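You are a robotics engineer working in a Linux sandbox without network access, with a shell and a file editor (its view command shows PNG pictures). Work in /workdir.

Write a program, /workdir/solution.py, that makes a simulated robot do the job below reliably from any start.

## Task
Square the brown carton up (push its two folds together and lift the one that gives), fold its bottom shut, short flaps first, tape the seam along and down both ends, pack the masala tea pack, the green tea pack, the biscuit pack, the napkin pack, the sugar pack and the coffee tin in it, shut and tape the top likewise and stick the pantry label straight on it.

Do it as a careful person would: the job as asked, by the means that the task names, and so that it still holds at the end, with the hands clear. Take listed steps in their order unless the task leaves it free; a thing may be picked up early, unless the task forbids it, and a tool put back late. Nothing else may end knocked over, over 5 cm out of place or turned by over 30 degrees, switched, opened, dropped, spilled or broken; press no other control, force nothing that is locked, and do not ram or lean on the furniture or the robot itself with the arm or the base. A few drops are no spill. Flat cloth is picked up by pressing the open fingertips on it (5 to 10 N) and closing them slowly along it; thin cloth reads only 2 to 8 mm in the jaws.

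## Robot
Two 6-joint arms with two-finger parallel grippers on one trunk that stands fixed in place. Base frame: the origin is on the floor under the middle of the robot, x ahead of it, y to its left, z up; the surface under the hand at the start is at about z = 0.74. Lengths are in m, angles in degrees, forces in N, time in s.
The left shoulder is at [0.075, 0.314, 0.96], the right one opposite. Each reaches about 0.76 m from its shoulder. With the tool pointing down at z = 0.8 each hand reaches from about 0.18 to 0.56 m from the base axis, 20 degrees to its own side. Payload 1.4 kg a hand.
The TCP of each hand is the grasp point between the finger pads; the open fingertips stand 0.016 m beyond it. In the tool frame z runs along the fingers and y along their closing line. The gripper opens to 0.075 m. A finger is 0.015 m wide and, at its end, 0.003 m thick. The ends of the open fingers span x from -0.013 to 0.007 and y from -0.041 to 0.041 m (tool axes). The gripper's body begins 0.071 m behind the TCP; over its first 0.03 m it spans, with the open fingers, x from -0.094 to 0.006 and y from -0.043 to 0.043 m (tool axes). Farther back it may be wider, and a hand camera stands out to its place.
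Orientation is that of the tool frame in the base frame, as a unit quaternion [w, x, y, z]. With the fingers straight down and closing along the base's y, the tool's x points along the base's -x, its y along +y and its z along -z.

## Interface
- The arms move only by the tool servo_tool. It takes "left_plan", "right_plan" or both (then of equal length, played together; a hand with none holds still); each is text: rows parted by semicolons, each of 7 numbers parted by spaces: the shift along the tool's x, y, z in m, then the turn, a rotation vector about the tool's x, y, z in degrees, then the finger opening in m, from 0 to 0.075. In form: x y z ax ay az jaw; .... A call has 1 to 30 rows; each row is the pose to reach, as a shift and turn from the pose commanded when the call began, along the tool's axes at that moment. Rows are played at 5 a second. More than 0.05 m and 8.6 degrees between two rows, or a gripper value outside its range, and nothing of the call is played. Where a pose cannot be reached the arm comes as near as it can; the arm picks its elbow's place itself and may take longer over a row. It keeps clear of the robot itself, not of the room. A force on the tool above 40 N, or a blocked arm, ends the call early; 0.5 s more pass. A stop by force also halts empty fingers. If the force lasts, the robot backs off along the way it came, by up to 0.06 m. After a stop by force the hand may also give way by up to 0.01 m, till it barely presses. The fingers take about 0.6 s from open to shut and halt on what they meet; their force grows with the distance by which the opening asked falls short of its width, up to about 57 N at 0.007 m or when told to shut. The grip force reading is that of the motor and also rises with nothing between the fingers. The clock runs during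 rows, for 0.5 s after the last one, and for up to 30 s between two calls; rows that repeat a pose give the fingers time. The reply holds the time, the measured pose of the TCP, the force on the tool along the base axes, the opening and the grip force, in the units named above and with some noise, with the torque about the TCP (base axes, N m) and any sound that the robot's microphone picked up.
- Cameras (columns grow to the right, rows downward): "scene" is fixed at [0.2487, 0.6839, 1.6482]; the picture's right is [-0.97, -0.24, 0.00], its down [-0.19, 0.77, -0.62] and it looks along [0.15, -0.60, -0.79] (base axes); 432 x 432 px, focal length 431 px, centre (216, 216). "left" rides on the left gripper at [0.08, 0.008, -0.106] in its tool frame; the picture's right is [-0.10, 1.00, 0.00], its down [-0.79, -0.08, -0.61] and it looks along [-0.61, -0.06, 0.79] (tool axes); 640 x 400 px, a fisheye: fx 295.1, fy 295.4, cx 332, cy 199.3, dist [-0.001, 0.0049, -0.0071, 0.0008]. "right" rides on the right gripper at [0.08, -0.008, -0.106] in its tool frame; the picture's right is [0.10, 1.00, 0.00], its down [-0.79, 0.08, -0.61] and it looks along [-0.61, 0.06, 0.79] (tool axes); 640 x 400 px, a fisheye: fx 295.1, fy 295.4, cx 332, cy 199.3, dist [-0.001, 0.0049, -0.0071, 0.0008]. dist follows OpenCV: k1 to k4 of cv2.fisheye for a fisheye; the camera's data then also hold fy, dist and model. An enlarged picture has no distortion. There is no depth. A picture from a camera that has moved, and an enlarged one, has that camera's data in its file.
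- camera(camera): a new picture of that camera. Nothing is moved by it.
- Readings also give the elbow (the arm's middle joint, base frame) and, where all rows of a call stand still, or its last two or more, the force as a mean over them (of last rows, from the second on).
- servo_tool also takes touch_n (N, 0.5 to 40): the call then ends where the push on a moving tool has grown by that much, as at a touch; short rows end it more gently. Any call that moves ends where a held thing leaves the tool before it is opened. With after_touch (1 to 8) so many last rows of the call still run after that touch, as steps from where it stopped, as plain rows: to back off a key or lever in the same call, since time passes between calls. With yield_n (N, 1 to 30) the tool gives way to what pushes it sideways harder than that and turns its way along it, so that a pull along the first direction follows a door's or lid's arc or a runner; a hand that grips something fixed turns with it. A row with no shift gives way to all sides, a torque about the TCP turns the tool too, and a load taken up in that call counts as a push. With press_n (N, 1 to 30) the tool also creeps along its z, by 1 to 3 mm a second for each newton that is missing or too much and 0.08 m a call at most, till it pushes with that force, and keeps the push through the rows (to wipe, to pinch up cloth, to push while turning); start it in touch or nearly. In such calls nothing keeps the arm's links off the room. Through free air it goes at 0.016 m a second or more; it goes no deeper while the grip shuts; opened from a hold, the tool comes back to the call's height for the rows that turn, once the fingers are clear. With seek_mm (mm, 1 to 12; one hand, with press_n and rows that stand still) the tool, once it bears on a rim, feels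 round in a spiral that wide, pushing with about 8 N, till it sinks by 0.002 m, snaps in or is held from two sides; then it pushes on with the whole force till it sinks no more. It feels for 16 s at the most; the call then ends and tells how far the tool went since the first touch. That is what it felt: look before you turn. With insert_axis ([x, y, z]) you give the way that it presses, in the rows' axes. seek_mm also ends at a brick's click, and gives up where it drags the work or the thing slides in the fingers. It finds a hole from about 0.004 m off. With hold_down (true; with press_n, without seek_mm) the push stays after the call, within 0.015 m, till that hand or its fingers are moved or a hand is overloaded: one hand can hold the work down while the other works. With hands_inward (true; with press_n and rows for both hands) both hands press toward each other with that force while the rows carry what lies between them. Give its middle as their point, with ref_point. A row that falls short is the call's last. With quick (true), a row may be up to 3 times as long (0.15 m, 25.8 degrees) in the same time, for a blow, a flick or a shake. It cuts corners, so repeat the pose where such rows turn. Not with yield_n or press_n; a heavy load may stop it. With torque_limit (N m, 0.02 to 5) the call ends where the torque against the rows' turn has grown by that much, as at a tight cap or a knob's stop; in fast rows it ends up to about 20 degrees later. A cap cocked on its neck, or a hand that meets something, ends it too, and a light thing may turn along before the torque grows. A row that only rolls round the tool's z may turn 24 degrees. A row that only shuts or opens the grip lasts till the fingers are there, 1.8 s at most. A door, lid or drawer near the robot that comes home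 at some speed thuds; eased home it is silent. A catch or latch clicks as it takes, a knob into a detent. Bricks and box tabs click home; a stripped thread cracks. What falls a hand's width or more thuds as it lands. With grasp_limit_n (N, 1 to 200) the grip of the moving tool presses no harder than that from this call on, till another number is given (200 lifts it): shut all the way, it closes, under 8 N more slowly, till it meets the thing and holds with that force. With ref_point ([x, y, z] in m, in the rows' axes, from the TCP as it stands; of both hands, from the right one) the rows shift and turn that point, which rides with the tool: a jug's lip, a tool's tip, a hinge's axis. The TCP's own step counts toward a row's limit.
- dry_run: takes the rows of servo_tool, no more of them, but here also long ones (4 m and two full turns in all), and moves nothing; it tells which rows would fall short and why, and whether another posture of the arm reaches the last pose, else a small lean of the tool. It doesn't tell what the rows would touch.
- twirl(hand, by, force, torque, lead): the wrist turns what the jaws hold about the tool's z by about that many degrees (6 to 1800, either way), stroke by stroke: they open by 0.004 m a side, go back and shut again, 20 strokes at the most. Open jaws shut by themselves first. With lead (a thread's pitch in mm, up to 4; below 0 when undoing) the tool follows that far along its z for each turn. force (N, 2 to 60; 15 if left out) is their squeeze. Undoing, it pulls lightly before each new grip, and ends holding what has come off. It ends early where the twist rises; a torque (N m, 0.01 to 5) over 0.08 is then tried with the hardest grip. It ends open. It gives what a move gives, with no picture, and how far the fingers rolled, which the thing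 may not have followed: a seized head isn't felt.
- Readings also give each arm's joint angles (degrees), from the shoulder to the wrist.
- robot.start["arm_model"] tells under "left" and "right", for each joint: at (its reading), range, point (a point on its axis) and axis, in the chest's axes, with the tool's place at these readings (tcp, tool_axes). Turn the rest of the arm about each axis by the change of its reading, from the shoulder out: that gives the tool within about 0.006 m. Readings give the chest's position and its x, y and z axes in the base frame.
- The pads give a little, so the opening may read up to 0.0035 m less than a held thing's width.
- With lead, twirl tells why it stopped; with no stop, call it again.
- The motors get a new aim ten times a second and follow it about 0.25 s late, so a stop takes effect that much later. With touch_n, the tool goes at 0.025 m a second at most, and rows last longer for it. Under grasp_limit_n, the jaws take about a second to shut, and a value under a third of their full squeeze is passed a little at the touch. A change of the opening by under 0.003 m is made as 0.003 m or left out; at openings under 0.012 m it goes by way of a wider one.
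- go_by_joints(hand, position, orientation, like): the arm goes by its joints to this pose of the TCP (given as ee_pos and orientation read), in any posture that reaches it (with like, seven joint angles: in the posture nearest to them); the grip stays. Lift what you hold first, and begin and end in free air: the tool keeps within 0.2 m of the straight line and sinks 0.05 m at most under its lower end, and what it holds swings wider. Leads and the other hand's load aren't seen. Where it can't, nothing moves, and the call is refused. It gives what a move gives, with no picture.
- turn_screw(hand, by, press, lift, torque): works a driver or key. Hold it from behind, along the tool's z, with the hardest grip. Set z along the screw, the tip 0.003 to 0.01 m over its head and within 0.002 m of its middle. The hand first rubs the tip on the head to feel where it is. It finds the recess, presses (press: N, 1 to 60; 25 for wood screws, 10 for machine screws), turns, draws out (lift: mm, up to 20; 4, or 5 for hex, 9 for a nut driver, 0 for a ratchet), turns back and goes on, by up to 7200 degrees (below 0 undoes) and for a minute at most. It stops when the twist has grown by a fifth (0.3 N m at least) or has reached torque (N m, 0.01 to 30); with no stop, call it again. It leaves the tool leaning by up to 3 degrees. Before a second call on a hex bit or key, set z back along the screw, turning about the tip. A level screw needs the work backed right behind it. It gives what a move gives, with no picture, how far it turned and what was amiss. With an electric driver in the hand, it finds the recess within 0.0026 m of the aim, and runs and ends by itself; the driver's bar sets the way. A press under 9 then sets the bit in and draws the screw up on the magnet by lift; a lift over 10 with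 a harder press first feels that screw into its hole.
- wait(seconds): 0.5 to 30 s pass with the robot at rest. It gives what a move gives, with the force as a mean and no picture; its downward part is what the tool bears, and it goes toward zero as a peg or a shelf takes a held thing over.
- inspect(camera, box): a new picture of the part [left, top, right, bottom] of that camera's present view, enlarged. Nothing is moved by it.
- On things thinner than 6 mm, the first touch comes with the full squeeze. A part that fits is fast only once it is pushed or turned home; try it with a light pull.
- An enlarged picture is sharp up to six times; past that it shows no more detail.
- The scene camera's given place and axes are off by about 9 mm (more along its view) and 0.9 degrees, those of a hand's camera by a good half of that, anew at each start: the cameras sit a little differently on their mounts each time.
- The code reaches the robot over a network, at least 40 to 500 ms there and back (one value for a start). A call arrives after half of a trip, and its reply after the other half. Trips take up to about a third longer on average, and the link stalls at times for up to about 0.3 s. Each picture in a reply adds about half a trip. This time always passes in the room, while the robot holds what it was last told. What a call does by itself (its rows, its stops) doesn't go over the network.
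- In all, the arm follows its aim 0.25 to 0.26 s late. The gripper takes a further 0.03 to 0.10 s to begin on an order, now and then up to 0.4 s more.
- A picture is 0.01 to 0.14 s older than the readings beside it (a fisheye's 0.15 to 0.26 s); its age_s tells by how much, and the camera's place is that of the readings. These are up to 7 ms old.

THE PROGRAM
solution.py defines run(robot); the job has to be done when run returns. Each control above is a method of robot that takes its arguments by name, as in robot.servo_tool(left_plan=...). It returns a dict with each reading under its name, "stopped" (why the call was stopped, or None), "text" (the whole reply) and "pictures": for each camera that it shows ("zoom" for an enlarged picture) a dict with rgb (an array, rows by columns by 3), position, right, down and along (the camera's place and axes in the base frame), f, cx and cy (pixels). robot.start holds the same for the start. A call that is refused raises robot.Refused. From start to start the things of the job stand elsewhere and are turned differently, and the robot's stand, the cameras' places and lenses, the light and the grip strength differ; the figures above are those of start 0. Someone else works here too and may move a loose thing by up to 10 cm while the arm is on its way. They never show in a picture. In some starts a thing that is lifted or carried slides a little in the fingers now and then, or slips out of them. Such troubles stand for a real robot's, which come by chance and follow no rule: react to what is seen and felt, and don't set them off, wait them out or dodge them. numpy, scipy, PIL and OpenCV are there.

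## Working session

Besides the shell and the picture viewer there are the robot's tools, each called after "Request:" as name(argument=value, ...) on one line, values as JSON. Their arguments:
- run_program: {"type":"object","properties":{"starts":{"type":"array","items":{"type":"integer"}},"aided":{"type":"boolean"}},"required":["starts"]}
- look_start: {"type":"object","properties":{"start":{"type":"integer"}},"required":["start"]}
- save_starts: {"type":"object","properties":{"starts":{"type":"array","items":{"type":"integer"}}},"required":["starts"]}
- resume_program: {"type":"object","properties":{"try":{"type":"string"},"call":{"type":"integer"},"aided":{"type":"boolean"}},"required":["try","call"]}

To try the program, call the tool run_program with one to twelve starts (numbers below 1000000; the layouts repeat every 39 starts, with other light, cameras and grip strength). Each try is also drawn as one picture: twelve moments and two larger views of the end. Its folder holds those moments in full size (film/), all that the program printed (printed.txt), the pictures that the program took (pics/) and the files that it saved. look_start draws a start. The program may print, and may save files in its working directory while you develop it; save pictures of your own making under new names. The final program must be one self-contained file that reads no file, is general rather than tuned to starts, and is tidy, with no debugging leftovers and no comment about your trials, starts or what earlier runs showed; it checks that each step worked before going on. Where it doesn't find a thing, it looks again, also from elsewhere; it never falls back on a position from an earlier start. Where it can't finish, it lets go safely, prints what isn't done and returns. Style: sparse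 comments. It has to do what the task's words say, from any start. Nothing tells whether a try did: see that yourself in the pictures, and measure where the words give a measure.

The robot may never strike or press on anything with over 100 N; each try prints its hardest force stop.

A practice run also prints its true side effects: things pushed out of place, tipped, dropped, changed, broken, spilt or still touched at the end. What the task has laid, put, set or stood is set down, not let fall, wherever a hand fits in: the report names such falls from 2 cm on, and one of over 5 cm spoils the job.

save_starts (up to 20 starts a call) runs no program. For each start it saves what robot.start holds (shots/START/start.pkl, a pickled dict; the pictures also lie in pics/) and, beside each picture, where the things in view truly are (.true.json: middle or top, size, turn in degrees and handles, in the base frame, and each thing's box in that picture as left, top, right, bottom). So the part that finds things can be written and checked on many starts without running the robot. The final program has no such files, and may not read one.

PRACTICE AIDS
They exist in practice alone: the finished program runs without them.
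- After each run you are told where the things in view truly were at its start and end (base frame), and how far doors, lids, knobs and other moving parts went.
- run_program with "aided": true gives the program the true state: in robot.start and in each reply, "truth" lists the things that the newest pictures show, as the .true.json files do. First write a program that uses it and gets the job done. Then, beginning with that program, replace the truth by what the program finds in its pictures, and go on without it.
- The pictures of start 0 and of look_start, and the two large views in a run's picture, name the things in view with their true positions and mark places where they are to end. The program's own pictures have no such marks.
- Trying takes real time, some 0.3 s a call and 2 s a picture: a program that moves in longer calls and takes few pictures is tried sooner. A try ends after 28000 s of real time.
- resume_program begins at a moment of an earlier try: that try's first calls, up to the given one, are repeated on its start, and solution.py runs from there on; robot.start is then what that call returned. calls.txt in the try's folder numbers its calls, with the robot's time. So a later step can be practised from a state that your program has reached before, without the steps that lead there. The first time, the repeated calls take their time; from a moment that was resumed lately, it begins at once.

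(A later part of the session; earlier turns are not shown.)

```bash
cd /workdir && wc -l src/*.py && cat src/l_pack.py
```

```text
   245 src/a_base.py
    38 src/a_view.py
   229 src/b_motion.py
   148 src/c_calibrate.py
   277 src/d_vision.py
   102 src/e_carton.py
   181 src/f_scene.py
   341 src/g_goods.py
   147 src/h_square.py
   190 src/i_turn.py
   204 src/j_flaps.py
   420 src/k_tape.py
   128 src/l_pack.py
   119 src/m_label.py
    65 src/z_run.py
  2834 total


FLOOR, INSIDE = 0.008, 0.085
# Two rows of three; the first two of a row are pushed to the long walls. Each is let down at x, y and slid to the right.
SLOTS = {'masala tea pack': (0.022, -0.074, 0.011), 'green tea pack': (-0.022, -0.074, 0.011), 'biscuit pack': (0, -0.074, 0.011),
         'napkin pack': (0.022, 0.034, 0), 'sugar pack': (-0.022, 0.019, 0), TIN: (-0.003, 0.012, 0)}


def in_carton(carton, x, y, height):
    """A frame over the carton's floor, leaning so that the wrist of a hand on it stays clear of the flaps."""
    lean = 260 * (x + 0.018 * (y > 0))
    return carton.pose @ Pose(vec(x, y, FLOOR + height - carton.depth), rot(Z, -90) @ rot(X, lean))


def lower_into(rig, over, at, dodges):
    """Goes down from one pose to the other, a little aside if something is met. Returns the trim that got it there."""
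    trim = rig.settle('left', over)
    for dodge in dodges:
        for t in (0.42, 0.7, 1):
            rig.move(left=over.toward(at, t).shifted(trim + dodge), speed=0.05)
            if rig.ended or rig.pose('left').p[2] > over.toward(at, t).p[2] + 0.009:
                break
        else:
            rp(rig,f'low {(rig.pose("left").p-at.p).round(3)}')
            return trim + dodge
        snap(rig); rp(rig,f'BLOCKED {t} {(rig.pose("left").p-over.toward(at,t).p).round(3)}')
        rig.move(left=[over.shifted(trim + dodge), over.shifted(trim)], speed=0.08)
    return None


def entry_of(carton, pose):
    """The same pose, raised to where the fingers are between the standing flaps."""
    return Pose([*pose.p[:2], carton.pose.p[2] + 0.05], pose.R)


def push_aside(rig, scene, name):
    """The shut fingertips go down beside a good and push it to its wall. True if they got there."""
    x, y, _ = SLOTS[name]
    (_, width, height), s, across = GOODS[name][1], math.copysign(1, x), scene.carton.pose.R[:, 0]
    y, R = (-0.08, leaned(9 * s, 40)) if y < 0 else (0.008, leaned(0, -1))

    def fingers(x, above):
        return in_carton(scene.carton, s * x, y, height + above) @ Pose(0 * Z, R) @ Pose(-TIP)

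    over, end, done = fingers(-0.02, 0.016), fingers(INSIDE - width + 0.003, -0.015), False
    if rig.cmd['left'].p[2] > scene.carton.pose.p[2] + 0.03:
        rig.travel('left', entry_of(scene.carton, fingers(0, 0)), scene.boxes(), jaw=0.0)
    rig.move(left=[0.0] * 3)
    if rig.width('left') > 0.01:
        rig.move(left=[0.06] * 3 + [entry_of(scene.carton, fingers(0, 0))], speed=0.08)
        return False
    rig.move(left=[over, over], speed=0.08)
    trim = lower_into(rig, over, fingers(-0.02, -0.015), [k * across for k in (0, -0.006 * s, 0.006 * s)])
    if trim is not None:
        rig.move(left=end.shifted(trim), speed=0.04); rp(rig,f'pushed {(rig.pose("left").p-end.p).round(3)} {good_in(rig,scene,name)}')
        done = s * (end.p - rig.pose('left').p) @ across < 0.014
        rig.move(left=fingers(0.015, -0.012).shifted(trim), speed=0.08)
    rig.move(left=[fingers(0, 0.016), entry_of(scene.carton, fingers(0, 0))], speed=0.08)
    return done


def stow(rig, scene, name, grip):
    """Takes a good down the middle of the carton and sets it in its slot. False if it is still outside."""
    x, y, slide = SLOTS[name]
    (across, along, _), (_, width, height) = scene.carton.pose.R.T, GOODS[name][1]
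    slot = in_carton(scene.carton, x, y, height / 2 + 0.002)
    at = slot.shifted(abs(slot.R[2, 1]) * width / 2 * Z) @ grip
    over, entry = at.shifted(0.046 * Z), entry_of(scene.carton, in_carton(scene.carton, 0, y + 0.004 * (y < 0), 0) @ grip)
    rig.travel('left', entry, scene.boxes(name), speed=0.12, spin=30)
    if not holding(rig, 'left', name):
        let_go(rig, 'left', OPEN)
        return not look_for(rig, scene, name)
    rig.move(left=[over.shifted(0.012 * Z - 0.2 * x * across), over], speed=0.08)
    trim = lower_into(rig, over, at, [0 * Z, 0.008 * along, 0.008 * across, -0.008 * across, -0.008 * along, 0.016 * along])
    if trim is None and holding(rig, 'left', name):
        rig.move(left=entry, speed=0.08)
        put(rig, scene, name, 'left', grip, scene.goods[name])
        return False
    if trim is not None:
        rig.move(left=[at.shifted(trim - slide * along + up * Z) for up in (0.002, -0.002)], speed=0.04); rp(rig,f'set {(rig.pose("left").p-at.p).round(3)} {good_in(rig,scene,name)}')
    let_go(rig, 'left', opening(name, 0.004))
    rig.move(left=[over.shifted(-slide / 2 * along)] + [entry] * (abs(x) < 0.01), speed=0.08)
    return True


def restage(rig, scene, name):
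    """Moves a good to where the left hand can take it in the way that its slot asks for. The carton makes way if it must."""
    zones, aside = [(scene.carton.pose, vec(0.11, 0.15, 0))], False
    for tries in range(8):
        boxes = scene.boxes(name)
        if packing_way(rig, name, scene.goods[name], boxes):
            return
        spots = (s for spare, spacing in ((0.025, 0.03), (0.025, 0.016), (0, 0.016)) for s in free_spots(scene, name, zones, spacing)
                 if packing_way(rig, name, s, boxes) and packing_way(rig, name, s.shifted(spare * unit((s.p - rig.arm['left'].base) * (1, 1, 0))), []))
        if plan := plan_carry(rig, scene, name, spots, ['left']):
            carry(rig, scene, name, *plan)
        elif tries % 2 and (move := plan_unblocking(rig, scene, name, zones)):
            carry(rig, scene, *move)
        elif plan := plan_drag(rig, scene, name):
            drag(rig, scene, name, *plan)
        elif not aside:
            bring(rig, scene, scene.stowage @ flat((0.02, -0.11, 0), 0), near=0.03, askew=8)
            aside = True
    raise Failed(f'the {name} is out of reach')


def pack_good(rig, scene, name):
    for _ in range(8):
        bring(rig, scene, scene.stowage @ flat((0, 0.005, -3), 0), near=0.02, askew=5)
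        way = packing_way(rig, name, scene.goods[name], scene.boxes(name))
        if way is None:
            restage(rig, scene, name)
        elif grip := pick(rig, scene, name, 'left', way):
            if stow(rig, scene, name, grip):
                return
            see_carton(rig, scene)
    raise Failed(f'the {name} could not be packed')


def pack(rig, scene):
    for name in [name for name in SLOTS if name in scene.goods]:
        pack_good(rig, scene, name)
        del scene.goods[name]
        for _ in range(3):
            placed = abs(SLOTS[name][0]) < 0.01 or push_aside(rig, scene, name)
            see_carton(rig, scene)
            if placed:
                break
```

```bash
cd /workdir && cat src/b_motion.py
```

```text
FRAME = [(Pose([0.5, 0, TABLE - 0.1]), vec(0.45, 1, 0.1)), (Pose([0.0, 0, 0.872]), vec(0.164, 0.45, 0.029)),
         (Pose([-0.04, 0, 1.3]), vec(0.03, 0.04, 0.5))] + [(Pose([0.06, y, 0.95]), vec(0.05, 0.05, 0.06)) for y in (0.3, -0.3)]
SWEEP = np.radians([0.55, 0.55, 0.5, 0.28, 0.22, 0.11])


class Failed(Exception):
    pass


class Rig:
    """Both arms: keeps the commanded poses and turns waypoints into rows."""

    def __init__(self, robot):
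        self.robot = robot
        self.last, self.ended = robot.start, None
        chest = np.array(robot.start['chest position'])
        self.arm = {h: Arm(robot.start['arm_model'][h], chest) for h in HANDS}
        self.given = {h: self.reading(h).inv() @ View(robot.start['pictures'][h]).pose for h in HANDS}
        self.mount = dict(self.given)
        self.sent = {h: self.reading(h) for h in HANDS}
        self.cmd = {h: self.pose(h) for h in HANDS}
        self.jaw = {h: min(OPEN, self.width(h)) for h in HANDS}
        self.load, self.weight, self.heard = dict.fromkeys(HANDS), dict.fromkeys(HANDS), ''
        self.feel()

    def feel(self):
        self.balls = {h: self.arm[h].balls(self.joints(h), self.shape(h)) for h in HANDS}

    def pose(self, hand):
        return self.arm[hand].true(self.reading(hand))

    def reading(self, hand):
        w, x, y, z = self.last[hand + '_orientation']
        return Pose(self.last[hand + '_ee_pos'], Rotation.from_quat([x, y, z, w]).as_matrix())

    def joints(self, hand):
        return self.arm[hand].solve(self.pose(hand))[0]

    def width(self, hand):
        return self.last[hand + '_gripper_width']

    def force(self, hand):
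        return np.array(self.last[hand + '_wrist_force'])

    def move(self, left=None, right=None, speed=0.15, spin=40.0, **options):
        """Each hand gets a list of waypoints: a pose, an opening, or (pose, opening). Both lists are played in step."""
        plans = {h: p if isinstance(p, list) else [p] for h, p in (('left', left), ('right', right)) if p is not None}
        rows = {h: [] for h in plans}
        at = {h: (self.cmd[h], self.jaw[h]) for h in plans}
        for k in range(max(len(p) for p in plans.values())):
            goal, n = {}, 1
            for h, plan in plans.items():
                w = plan[k] if k < len(plan) else None
                goal[h] = at[h] if w is None else w if isinstance(w, tuple) else (w, at[h][1]) if isinstance(w, Pose) else (at[h][0], w)
                n = max(n, np.linalg.norm(goal[h][0].p - at[h][0].p) / (0.2 * min(speed, 0.235)),
                        angle(goal[h][0].R, at[h][0].R) / (0.2 * min(spin, 41.0)))
            n = math.ceil(n - 1e-6)
            for h in plans:
                (a, ja), (b, jb) = at[h], goal[h]
                rows[h] += [(self.bearing(h, a.toward(b, i / n)), ja + (jb - ja) * i / n) for i in range(1, n + 1)]
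            at = goal
        rows = self.smoothed(rows)
        total = len(next(iter(rows.values())))
        size = math.ceil(total / math.ceil(total / 30))
        for first in range(0, total, size):
            if self.play({h: r[first:first + size] for h, r in rows.items()}, **options):
                return self.ended
        self.cmd.update({h: self.arm[h].nearest(at[h][0]) for h in plans})
        return None

    def bearing(self, hand, pose):
        """The nearest command within reach that brings the hand, with what it carries, to this pose."""
        arm, weight = self.arm[hand], self.weight[hand]
        return arm.nearest(pose if weight is None else arm.braced(pose, [(pose @ weight[0], -weight[1] * Z)]))

    def smoothed(self, rows):
        """Splits the steps that have grown too long where a pose was out of reach."""
        out = {h: [(self.arm[h].true(self.sent[h]), None)] for h in rows}
        for step in zip(*rows.values()):
            ends = {h: (out[h][-1][0], *row) for h, row in zip(rows, step)}
            n = math.ceil(max(max(np.linalg.norm(b.p - a.p) / 0.048, angle(a.R, b.R) / 8.3, 0.1) for a, b, _ in ends.values()))
            for h, (a, b, jaw) in ends.items():
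                out[h] += [(a.toward(b, i / n), jaw) for i in range(1, n + 1)]
        return {h: r[1:] for h, r in out.items()}

    def play(self, rows, **options):
        for h, part in rows.items():
            back = self.sent[h].inv()
            steps = [(back @ self.arm[h].read(pose), jaw) for pose, jaw in part]
            options[h + '_plan'] = '; '.join(
                ' '.join(f'{v:.5f}' for v in (*s.p, *np.degrees(rotvec(s.R)), min(max(jaw, 0), OPEN))) for s, jaw in steps)
        self.last = self.robot.servo_tool(**options)
        self.ended = self.last['stopped'] or next((f'{k}: {v}' for k, v in self.last.items() if 'out of reach' in k), None)
        self.heard += ' '.join(str(v) for k, v in self.last.items() if 'sound' in k or 'heard' in k)
        for h, part in rows.items():
            self.sent[h], self.jaw[h] = self.arm[h].read(part[-1][0]), part[-1][1]
            if self.ended:
                self.rebase(h)
        self.feel()
        return self.ended

    def rebase(self, hand):
        self.cmd[hand], self.sent[hand] = self.pose(hand), self.reading(hand)

    def shape(self, hand, jaw=None):
        if self.load[hand] is None:
            return hand_shape(self.jaw[hand] if jaw is None else jaw)
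        return np.vstack([hand_shape(round(self.width(hand), 3)), self.load[hand]])

    def room(self, hand, q, boxes, shape=None):
        """How far the arm at these joint angles stays from the boxes, the robot and the other arm."""
        other = HANDS[hand == 'left']
        balls = self.arm[hand].balls(q, self.shape(hand) if shape is None else shape)
        return min(gap(balls, boxes + FRAME), gap_between(balls, self.balls[other]))

    def clearance(self, hand, pose, boxes, jaw=0.0, tips=True):
        """The room that the hand has at this pose, or -1 out of reach. Its fingertips may be at the table."""
        q, reach = self.arm[hand].solve(pose)
        if reach < 4:
            return -1.0
        balls = self.arm[hand].balls(q, hand_shape(jaw))
        return min(gap(balls if tips else balls[18:], boxes), gap(balls[18:], FRAME))

    def route(self, hand, a, b, room, margin):
        """Joint angles that lead from a to b and keep this margin, or less near the ends. Two trees grow toward each other."""
        arm, random = self.arm[hand], np.random.default_rng(0)
        ends = [(q, room(q) - 0.003) for q in (a, b)]

        def toward(p, q):
            t, length, last = 0.0, np.abs(q - p) @ SWEEP + 1e-9, p
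            while last is not q:
                here = q if t >= 1 else p + t * (q - p)
                spare = room(here) - min(margin, *[least + 0.1 * np.abs(here - end) @ SWEEP for end, least in ends])
                if spare < 0:
                    break
                last, t = here, t + (spare + 0.008) / length
            return last

        def grow(tree, q):
            way = min(tree, key=lambda way: np.abs(way[-1] - q) @ SWEEP)
            tree.append(way + [toward(way[-1], q)])
            return tree[-1]

        if toward(a, b) is b:
            return [a, b]
        trees = [[[a]], [[b]]]
        for k in range(600):
            spread = 8 + k / 8
            q = arm.within(a + (b - a) * random.random() + spread * (random.normal(size=6) * (0.6, 0.7, 0.7, 1, 1, 1) - (0, 0.4, 0.3, 0, 0, 0)), 3)
            if q[2] < 35 or np.abs(arm.solve(arm.chain(q)[0])[0] - q).max() > 1:
                continue
            first = grow(trees[k % 2], q)
            second = grow(trees[1 - k % 2], first[-1])
            if second[-1] is first[-1]:
                way = (first + second[-2::-1])[::1 - k % 2 * 2]
                for _ in range(2):
                    way = [p + t * (q - p) for p, q in zip(way, way[1:]) for t in (0, 1 / 3, 2 / 3)] + [b]
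                    short = [way[0]]
                    while len(way) > 1:
                        way = way[next((i for i in range(len(way) - 1, 1, -1) if toward(way[0], way[i]) is way[i]), 1):]
                        short.append(way[0])
                    way = short
                return way
        return None

    def travel(self, hand, goal, boxes, jaw=None, speed=0.2, spin=40.0):
        """Goes to a pose by the joints, round whatever is in the way."""
        arm, jaw = self.arm[hand], self.jaw[hand] if jaw is None else jaw
        narrow = min(jaw, self.jaw[hand])
        shape = self.shape(hand, narrow)
        a, b = (arm.within(arm.solve(p)[0], 1) for p in (self.cmd[hand], goal))
        ways = (self.route(hand, a, b, lambda q: self.room(hand, q, boxes, shape), margin) for margin in (0.03, 0.02, 0.012, 0.004))
        way = next(filter(None, ways), None)
        if way is None:
            raise Failed(f'no free way for the {hand} hand')
        poses = []
        for p, q in zip(way, way[1:]):
            poses += [arm.chain(r)[0] for r in np.linspace(p, q, int(np.abs(q - p).max() / 7) + 2)[1:]]
            poses.append(poses[-1])
        self.move(**{hand: [(p, narrow) for p in poses[:-2] + [goal]] + [jaw] * int(jaw > narrow)}, speed=speed, spin=spin)
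        astray = np.linalg.norm(self.pose(hand).p - goal.p) > 0.007 or angle(self.pose(hand).R, goal.R) > 2.5
        if astray and not self.ended and self.load[hand] is None:
            self.rebase(hand)
            self.move(**{hand: goal}, speed=0.08)
        return self.ended

    def settle(self, hand, goal, weights=(1, 1, 1), within=0.002):
        """Makes up for friction and sag till the hand stands at the goal. Returns what it added to the command."""
        for _ in range(3):
            miss = (goal.p - self.pose(hand).p) * weights
            if np.linalg.norm(miss) < within or np.linalg.norm(self.cmd[hand].p + miss - goal.p) > 0.03 or self.force(hand) @ unit(miss) < -15:
                break
            self.move(**{hand: self.cmd[hand].shifted(0.9 * miss)}, speed=0.05)
        return self.cmd[hand].p - goal.p

    def wait(self, seconds):
        self.last = self.robot.wait(seconds=seconds)

    def touch(self, hand, direction, reach, step=0.005):
        """Steps along a direction till the hand no longer follows. False if nothing was met."""
        start, stuck = self.cmd[hand], 0.0
        for k in range(1, round(reach / step) + 1):
            before = self.pose(hand).p
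            self.move(**{hand: start.shifted(k * step * direction)}, speed=0.05)
            went = (self.pose(hand).p - before) @ direction
            stuck = stuck + step - went if went < 0.5 * step else 0.0
            if self.ended or stuck > 0.0065 and k > 2:
                return True
        return False

    def look(self, hand):
        view = View(self.robot.camera(camera=hand)['pictures'][hand])
        view.hand, view.jaw, view.read = hand, self.width(hand), view.pose @ self.given[hand].inv()
        return self.place(view)

    def place(self, view):
        """Gives a hand's picture the true pose of its camera and a mask of what the gripper leaves free."""
        mount = self.mount[view.hand]
        view.pose = self.arm[view.hand].true(view.read) @ mount
        rows, columns = np.indices(view.rgb.shape[:2])
        hidden = (np.hypot(columns - view.c[0], rows - view.c[1]) > 308).astype(np.uint8)
        fingers = finger_points(view.jaw)
        body = [(x, y, z) for x in (-0.098, 0.008) for y in np.linspace(-0.05, 0.05, 5) for z in (-0.068, -0.085, -0.16)]
        for part in [np.vstack([fingers[s * fingers[:, 1] > 0], (0.008, s * (view.jaw / 2 + 0.032), -0.058)]) for s in (1, -1)] + [body]:
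            cv2.fillConvexPoly(hidden, cv2.convexHull(np.round(view.project(part, mount)).astype(np.int32)), 1)
        view.free = cv2.dilate(hidden, np.ones((7, 7), np.uint8)) == 0
        return view
```

```bash
cd /workdir && cat src/g_goods.py src/z_run.py
```

```text
SOFT = 11
TILTS = (0, 10, -10, 20, -20, 30, -30, 40)
AT_END = ((30, -0.021), (35, -0.016), (26, -0.024))
PACKING = {'masala tea pack': AT_END, 'green tea pack': AT_END, 'biscuit pack': AT_END,
           'napkin pack': ((-1, 0.026), (-4, 0.02)), 'sugar pack': ((-1, 0.011), (-4, 0.005)), TIN: ((-2, 0), (1, 0.004))}


def twins(name, pose):
    """The poses in which a good looks the same."""
    return [pose @ Pose(0 * Z, rot(Z, a)) for a in range(0, 360, 30 if name == TIN else 180)]


def grip_on(name, tilt, offset=0.0, lean=0):
    """The hand's pose in a good's frame."""
    height, R = GOODS[name][1][2], rot(X, lean) @ leaned(0, tilt)
    return Pose(vec(offset, 0, height / 2 - min(0.021, height - 0.01)) - R @ TIP, R)


def opening(name, slack):
    return min(OPEN, GOODS[name][1][1] + 2 * slack)


def hold_at(rig, hand, name, pose, grip, boxes):
    """The hand's pose with this grip on a good that stands at this pose, or None if it doesn't fit there."""
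    for twin in twins(name, pose):
        at = twin @ grip
        if all(rig.clearance(hand, at.shifted(up * Z), boxes, opening(name, 0.008)) > 0.007 for up in (0.06, 0)):
            return at
    return None


def ways_to_take(rig, hand, name, pose, boxes, leans=(0, 12, -12)):
    for lean, tilt in itertools.product(leans, TILTS):
        if hold_at(rig, hand, name, pose, grip_on(name, tilt, 0, lean), boxes):
            yield tilt, 0.0, lean


def look_down(rig, hand, at, tilt, boxes):
    """A pose over this tilted one from which the camera sees a good's top."""
    poses = (Pose(at.p + 0.08 * Z, at.R @ rot(Y, max(tilt - less, 0))) for less in (5, 15, 25))
    return next((p for p in poses if rig.clearance(hand, p, boxes, OPEN) > 0.02), at.shifted(0.06 * Z))


def see_good(rig, scene, name, hand):
    """Looks at a good from where the hand is. True if it is about where it was thought to be."""
    old = scene.goods[name]
    others = [(pose, GOODS[n][1] / 2) for n, pose in scene.goods.items() if n != name]
    pose, quality = find_good(Sight(rig, [rig.look(hand)]), name, others, old)
    just_found, scene.found = scene.found is old, None
    if quality < 0.65:  # it is gone, or it lies in the hand's shadow
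        if not just_found:
            find_again(rig, scene, name)
        return just_found
    scene.goods[name] = Pose(pose.p, old.R if name == TIN else pose.R)
    return np.linalg.norm(pose.p - old.p) < 0.025 and (name == TIN or abs(wrap(yaw_of(pose) - yaw_of(old), 180)) < 25)


def topple(rig, scene, name, pose):
    """Pushes over a good that has come to stand on its end. False if there is no room for that."""
    size, boxes = np.roll(GOODS[name][1], -1), scene.boxes(name)
    top, itself = pose.p + size[2] / 2 * Z, [(pose, size / 2)]
    for choosy, turn, hand in itertools.product((True, False), (90, -90, 0, 180), HANDS):
        way = rot(Z, turn) @ pose.R[:, 0]
        fallen = flat((*(pose.p + 0.075 * way)[:2], yaw_of(pose) + turn), TABLE + size[1] / 2)
        room = gap(np.c_[fallen.p + np.outer((-0.03, 0, 0.025), way), np.full(3, 0.02)], boxes)
        if room > 0 and scene.inland(fallen.p) > 0.02 and (not choosy or handy(rig, name, fallen, boxes)):
            points = [top - 0.048 * way - 0.028 * Z, top - 0.022 * way - 0.022 * Z, top + 0.035 * way + 0.002 * Z]
            R = fingertip_on(rig, hand, points, boxes)
            if R is not None and rig.clearance(hand, against(points[0], Z, R), itself) > 0.006:
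                rest(rig, scene, HANDS[hand == 'left'])
                rig.travel(hand, against(points[0] + 0.04 * Z, Z, R), boxes + itself, jaw=0.0)
                rig.move(**{hand: against(points[0], Z, R)}, speed=0.08)
                rig.move(**{hand: [against(p, Z, R) for p in (*points[1:], points[2] + 0.04 * Z)]}, speed=0.2)
                return True
    return False


def look_for(rig, scene, name):
    """Searches the table for a good, sees that it lies flat and notes where it is. False if it isn't there."""
    for postures in ((1, 2, 4, 6), (0, 3, 5, 6)) * 2:
        sight = look_round(rig, scene, postures)
        sight.blank(scene.carton.outline() if scene.carton else [])
        pose, quality = find_good(sight, name, scene.boxes(name, 'carton'))
        upright, better = find_good(sight, name, scene.boxes(name, 'carton'), on_end=name != TIN); print('look_for',name,quality,better)
        if better > max(quality + 0.02, 0.6) and topple(rig, scene, name, upright):
            continue
        if quality > 0.55:
            scene.goods[name] = scene.found = pose.shifted(SHEET_TOP * Z * scene.on_sheet(pose.p))
            return True
    return False


def find_again(rig, scene, name):
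    if not look_for(rig, scene, name):
        raise Failed(f'the {name} was lost')


def undisturbed(rig, scene):
    """Looks whether the loose things still stand where they did, and notes where not."""
    sight, same = look_round(rig, scene), True
    for name, old in scene.goods.items():
        pose, quality = find_good(sight, name, scene.boxes(name), old)
        if quality > 0.7 and np.linalg.norm(pose.p - old.p) > 0.015:
            scene.goods[name], same = pose, False
    pose, quality = find_gun(sight, scene.boxes('gun'))
    if quality > 0.6 and np.linalg.norm(pose.p - scene.gun.p) > 0.02:
        scene.gun = pose
    return same


def pick(rig, scene, name, hand, way):
    """Takes a good and lifts it a little. Returns the grip, or None if the good has moved or was missed."""
    boxes, size = scene.boxes(name), GOODS[name][1]
    at = hold_at(rig, hand, name, scene.goods[name], grip_on(name, *way), boxes)
    rest(rig, scene, HANDS[hand == 'left'])
    rig.travel(hand, look_down(rig, hand, at, way[0], boxes), scene.boxes(), jaw=OPEN)
    if not see_good(rig, scene, name, hand):
        return None
    at = min((twin @ grip_on(name, *way) for twin in twins(name, scene.goods[name])), key=lambda p: angle(p.R, at.R))
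    if rig.arm[hand].margin(at, at.shifted(0.06 * Z)) < 3:
        return None
    jaw = next((j for j in (opening(name, 0.014), opening(name, 0.011)) if rig.clearance(hand, at, boxes, j) > 0.007), opening(name, 0.008))
    rig.move(**{hand: [at.shifted(0.06 * Z), (at.shifted(0.035 * Z), jaw)]}, speed=0.1)
    trim = rig.settle(hand, at.shifted(0.035 * Z), within=0.003)
    rig.move(**{hand: at.shifted(trim)}, speed=0.06)
    if not rig.ended and rig.pose(hand).p[2] < at.p[2] + 0.009:
        rig.settle(hand, at, within=0.003)
        rig.move(**{hand: [0.0] * 6}, grasp_limit_n=SOFT)
        if size[2] - 0.007 < rig.width(hand) < size[1] + 0.008:
            grip = (at @ grip_on(name, *way).inv()).inv() @ Pose(rig.pose(hand).p, at.R)
            grip = Pose(grip.p * (1, 0, 1), grip_on(name, way[0]).R) if not way[2] else grip_on(name, *way[:2])
            rig.move(**{hand: rig.cmd[hand].shifted(0.06 * Z)}, speed=0.08)
            if holding(rig, hand, name):
                rig.load[hand] = np.c_[grip.inv() @ (CORNERS * (size / 2 - 0.006)), np.full(8, 0.006)]
                return grip
    rig.move(**{hand: [jaw, jaw, at.shifted(0.07 * Z)]}, speed=0.1)
    return None


def holding(rig, hand, name):
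    return rig.width(hand) > GOODS[name][1][2] - 0.01


def let_go(rig, hand, jaw):
    rig.load[hand] = None
    rig.move(**{hand: [jaw] * 4})


def put(rig, scene, name, hand, grip, goal):
    """Carries a good to a pose on the table and sets it down. False if it slipped out on the way."""
    boxes = scene.boxes(name)
    at = hold_at(rig, hand, name, goal, grip, boxes) or max((twin @ grip for twin in twins(name, goal)), key=lambda p: rig.clearance(hand, p, boxes))
    rig.travel(hand, at.shifted(0.06 * Z), boxes, speed=0.15)
    if not holding(rig, hand, name):
        rig.load[hand] = None
        find_again(rig, scene, name)
        return False
    rig.move(**{hand: at.shifted(0.015 * Z)}, speed=0.08)
    trim = rig.settle(hand, at.shifted(0.015 * Z), within=0.003)
    rig.move(**{hand: at.shifted(trim - 0.003 * Z)}, speed=0.04)
    let_go(rig, hand, opening(name, 0.008))
    rig.move(**{hand: at.shifted(0.06 * Z)}, speed=0.1)
    scene.goods[name] = goal
    return True


def carry(rig, scene, name, hand, way, goal):
    if grip := pick(rig, scene, name, hand, way):
        put(rig, scene, name, hand, grip, goal)


def free_spots(scene, name, zones, spacing):
    """Poses on the table, clear of these zones and with room for the fingers, the nearest first."""
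    size, here = GOODS[name][1], scene.goods[name].p
    spaces = [cv2.distanceTransform(free.astype(np.uint8), cv2.DIST_L2, 5) * 0.005 - size[1] / 2 - margin for free, margin in (
        (outside(scene.boxes(name)), spacing), (outside(zones) & (scene.inland(TABLETOP) > 0.006), 0.004))]
    space, spots = np.minimum(*spaces), []
    for yaw in (0,) if name == TIN else range(0, 180, 30):
        i, j = np.round((size[0] - size[1] + 0.01) / 0.01 * vec(cosd(yaw), sind(yaw))).astype(int)
        free = np.minimum.reduce([np.roll(space, (s * i, s * j), (0, 1)) for s in (-1, 0, 1)])[::2, ::2] > 0
        spots += [flat((*p[:2], yaw), TABLE + size[2] / 2) for p in TABLETOP[::2, ::2][free] if p[1] > 0 and math.hypot(p[0] - 0.06, p[1] - 0.3) < 0.57]
    return sorted(spots, key=lambda s: np.linalg.norm(s.p - here))


def handy(rig, name, pose, boxes):
    return next(ways_to_take(rig, 'left', name, pose, boxes, (0,)), None) is not None


def packing_way(rig, name, pose, boxes):
    """A grip on a good that stands here with which the left hand also fits into the carton."""
    return next(((*way, 0) for way in PACKING[name] if hold_at(rig, 'left', name, pose, grip_on(name, *way), boxes)), None)


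def plan_carry(rig, scene, name, spots, hands=HANDS):
    """The hand, its way of gripping and the goal with which a good gets to the first spot that will do."""
    boxes = scene.boxes(name)
    ways = [(hand, way) for hand in hands for way in itertools.islice(ways_to_take(rig, hand, name, scene.goods[name], boxes), 4)]
    for spot in spots if ways else ():
        for hand, way in ways:
            if hold_at(rig, hand, name, spot, grip_on(name, way[0]), boxes):
                return hand, way, spot
    return None


def plan_unblocking(rig, scene, name, zones):
    """A move that takes a close neighbour of a good farther off."""
    def off(pose):
        return np.linalg.norm(pose.p - scene.goods[name].p)

    for other in sorted((n for n, p in scene.goods.items() if n != name and off(p) < 0.11), key=lambda n: off(scene.goods[n])):
        if plan := plan_carry(rig, scene, other, (s for s in free_spots(scene, other, zones, 0.016) if off(s) > 0.15), ['left']):
            return other, *plan
    return None


def fingertip_on(rig, hand, points, boxes):
    """The hand's axes for pressing its shut fingertips down on all of these points."""
    for tilt, roll in itertools.product((20, 30, 40, 50, 57, 64, 10, -15, -30), (0, 60, -60, 90, -90, 30, -30)):
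        R = leaned(heading(rig.arm[hand], points[0]), tilt, roll)
        if all(rig.clearance(hand, against(p, Z, R), boxes, tips=False) > 0.008 for p in (points[0] + 0.035 * Z, points[0], points[-1])):
            return R
    return None


def pressed_along(rig, hand, path, press, pull):
    """Commands under which the fingertips press down and then pull along a path."""
    way = unit(path[-1].p - path[0].p)
    return [rig.arm[hand].braced(p, [(p @ TIP, press * Z - (k > 0) * pull * way)]) for k, p in enumerate(path)]


def plan_drag(rig, scene, name):
    """The hand, its axes and the goal with which a good is drawn to where it is easier to take."""
    start, boxes, size = scene.goods[name], scene.boxes(name), GOODS[name][1]
    outline = np.c_[CORNERS * (size / 2 - 0.012) * (1, 1, 0), np.full(8, 0.012)]
    outline = np.vstack([outline[::2], outline[::2] * (0, 1, 1, 1)])

    def room(pose):
        return gap(np.c_[pose @ outline[:, :3] - (size[2] / 2 - 0.003) * Z, outline[:, 3]], boxes)

    options = []
    for hand, heading in itertools.product(HANDS, range(0, 360, 15)):
        for far in np.arange(0.015, 0.25, 0.015):
            goal = start.shifted(far * rot(Z, heading) @ X)
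            if room(goal) < min(0.008, room(start)) or scene.inland(goal.p) < min(0.05, scene.inland(start.p)):
                break
            reach = np.linalg.norm((goal.p - rig.arm[hand].base)[:2])
            if far > 0.025:
                options.append((max(reach, 0.47) + 0.15 * far + 0.02 * (hand == 'right') + max(0.03 - room(goal), 0), hand, goal))
    options.sort(key=lambda o: o[0])
    for sure in (True, False):
        for _, hand, goal in options[:150]:
            if not sure or next(ways_to_take(rig, hand, name, goal, boxes), None):
                R = fingertip_on(rig, hand, [p @ (size[2] / 2 * Z) for p in (start, goal)], boxes)
                if R is not None:
                    return hand, R, goal
    return None


def draw_along(rig, hand, point, R, way, press, pull):
    """Presses the shut fingertips on a point and draws it along. Returns how far they went."""
    above, went = against(point + 0.012 * Z - 0.005 * unit(way), Z, R), 0 * Z
    rig.move(**{hand: [0.0, 0.0, above]}, speed=0.08)
    rig.settle(hand, above, within=0.003)
    if rig.touch(hand, -Z, 0.035):
        at = rig.pose(hand)
        rig.move(**{hand: pressed_along(rig, hand, [at.shifted(t * way) for t in np.linspace(0, 1, 6)], press, pull)}, speed=0.05)
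        went = (rig.pose(hand).p - at.p) * (1, 1, 0)
    rig.move(**{hand: [rig.pose(hand), (rig.pose(hand).shifted(0.05 * Z), OPEN)]}, speed=0.08)
    return went


def drag(rig, scene, name, hand, R, goal):
    top = GOODS[name][1][2] / 2 * Z
    rest(rig, scene, HANDS[hand == 'left'])
    rig.travel(hand, against(scene.goods[name].p + top + 0.03 * Z, Z, R), scene.boxes(), jaw=OPEN)
    if see_good(rig, scene, name, hand):
        start = scene.goods[name]
        scene.goods[name] = start.shifted(draw_along(rig, hand, start.p + top, R, goal.p - start.p, 4, 1.5))
        see_good(rig, scene, name, hand)


def in_zones(name, pose, zones):
    return not outside(zones)[~outside([(pose, GOODS[name][1] / 2 - 0.009)])].all()


def parking(rig, scene, name, zones, later, spacings=(0.03, 0.016), sure=False):
    """The free spots from which the left hand can take a good while the boxes in later stand on the table."""
    boxes = scene.boxes(name, 'carton') + later
    return (s for spacing in spacings for s in free_spots(scene, name, zones, spacing) if s.p[1] > 0.21 and not sure or handy(rig, name, s, boxes))


def plan_making_way(rig, scene, name, zones, later):
    """A move of another good that leaves a spot free for this one."""
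    def frees(other, spot):
        trial = copy.copy(scene)
        trial.goods = scene.goods | {other: spot}
        return any(parking(rig, trial, name, zones, later, (0.02,), True))

    for other in sorted(set(scene.goods) - {name}, key=lambda n: GOODS[n][1][0] + GOODS[n][1][1] / 10):
        spots = free_spots(scene, other, zones, 0.016)
        spots = [s for s in spots[::-1 - len(spots) // 60] if s.p[1] > 0.21 or handy(rig, other, s, scene.boxes(other, 'carton') + later)]
        if plan := plan_carry(rig, scene, other, (s for s in spots if frees(other, s)), ['left']):
            return other, *plan
    return None


def plan_clearing(rig, scene, name, zones, later):
    """The next move that brings a good nearer to a free spot: what is carried, the hand, its way of gripping and the goal."""
    plan = plan_carry(rig, scene, name, parking(rig, scene, name, zones, later), ['left'])
    if not plan and not any(parking(rig, scene, name, zones, later, sure=True)):
        if move := plan_making_way(rig, scene, name, zones, later):
            return move
        plan = plan_carry(rig, scene, name, parking(rig, scene, name, zones, later, (0.005,), True), ['left'])
    if not plan and scene.goods[name].p[1] < 0.05 and not any(scene.on_sheet(p.p) for p in scene.goods.values()):
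        z = TABLE + SHEET_TOP + GOODS[name][1][2] / 2
        spots = [flat((x, y, yaw), z) for x in (0.32, 0.35, 0.38, 0.29, 0.41, 0.44) for y in (0, -0.04) for yaw in (90, 60, 120, 0, 30, 150)]
        plan = plan_carry(rig, scene, name, (s for s in spots if scene.on_sheet(s.p, 0.05) and handy(rig, name, s, scene.boxes(name))), ['right'])
    return plan and (name, *plan)


def clear(rig, scene, zones, later, urgent=None):
    """Moves the goods out of the zones, to where they can be taken while the boxes in later stand on the table."""
    for _ in range(24):
        if urgent:
            todo = [n for n, p in scene.goods.items() if in_zones(n, p, urgent)]
        else:
            todo = [n for n, p in scene.goods.items()
                    if in_zones(n, p, zones) or p.p[1] < 0.2 and not handy(rig, n, p, scene.boxes(n, 'carton') + later)]
        if not todo:
            return
        todo.sort(key=lambda n: (not scene.on_sheet(scene.goods[n].p), -scene.goods[n].p[1]))
        if move := next(filter(None, (plan_clearing(rig, scene, name, zones, later) for name in todo)), None):
            carry(rig, scene, *move)
        else:
            name, plan = next(((n, plan) for n in todo if (plan := plan_drag(rig, scene, n))), (None, None))
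            if plan is None:
                break
            drag(rig, scene, name, *plan)
    raise Failed('no room could be made for the carton')


STEPS = (('make room', make_room),
         ('square the carton up', square_up),
         ('stand it on end', lambda rig, scene: set_on_end(rig, scene, scene.bench)),
         ('fold the short bottom flaps', fold_bottom_short),
         ('fold the long bottom flaps', fold_long),
         ('tape the bottom from one end', tape_end),
         ('turn the carton round', half_turn),
         ('tape the bottom from the other end', tape_end),
         ('lay the carton on its side', lay_down),
         ('stand it on its bottom', lambda rig, scene: set_on_end(rig, scene, scene.stowage)),
         ('pack the goods', pack),
         ('fold the short top flaps', fold_top_short),
         ('fold the long top flaps', fold_long),
         ('tape the top from one end', tape_end),
         ('turn the carton round again', half_turn),
         ('tape the top from the other end', tape_end),
         ('put the tape gun back', return_gun),
         ('stick the label on', stick_label),
         ('take the hands away', rest))


def get_clear(rig, scene):
    """Sets down whatever a hand holds and takes both hands away."""
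    for hand in HANDS:
        rig.rebase(hand)
        if rig.load[hand] is not None or rig.width(hand) > rig.jaw[hand] + 0.001:
            rig.weight[hand] = None
            rig.touch(hand, -Z, 0.3)
            let_go(rig, hand, min(OPEN, rig.width(hand) + 0.02))
            rig.move(**{hand: rig.pose(hand).shifted(0.08 * Z)}, speed=0.06)
    for hand in cramped_first(rig, scene, HANDS) if scene else ():
        try:
            rest(rig, scene, hand)
        except Failed:
            rig.move(**{hand: rig.pose(hand).shifted(0.08 * Z)}, speed=0.06)


def attempt(rig, scene, name, step):
    """Does a step. After a mishap the hands get clear, the carton is looked at and the step is begun anew."""
    for _ in range(2):
        try:
            return step(rig, scene)
        except (Failed, rig.robot.Refused) as mishap:
            print(f'Trying again to {name}: {mishap}.')
            get_clear(rig, scene)
            if scene.carton is not None:
                see_carton(rig, scene)
    return step(rig, scene)


def run(robot):
    rig, scene, todo = Rig(robot), None, list(STEPS)
    try:
        scene = take_stock(rig)
        while todo:
            attempt(rig, scene, *todo[0])
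            todo.pop(0)
    except Exception as mishap:
        print(f'Stopped: {mishap}. Not done: {", ".join(name for name, _ in todo)}.')
        with contextlib.suppress(robot.Refused):
            get_clear(rig, scene)
    else:
        print('The carton is packed, taped and labelled.')
```

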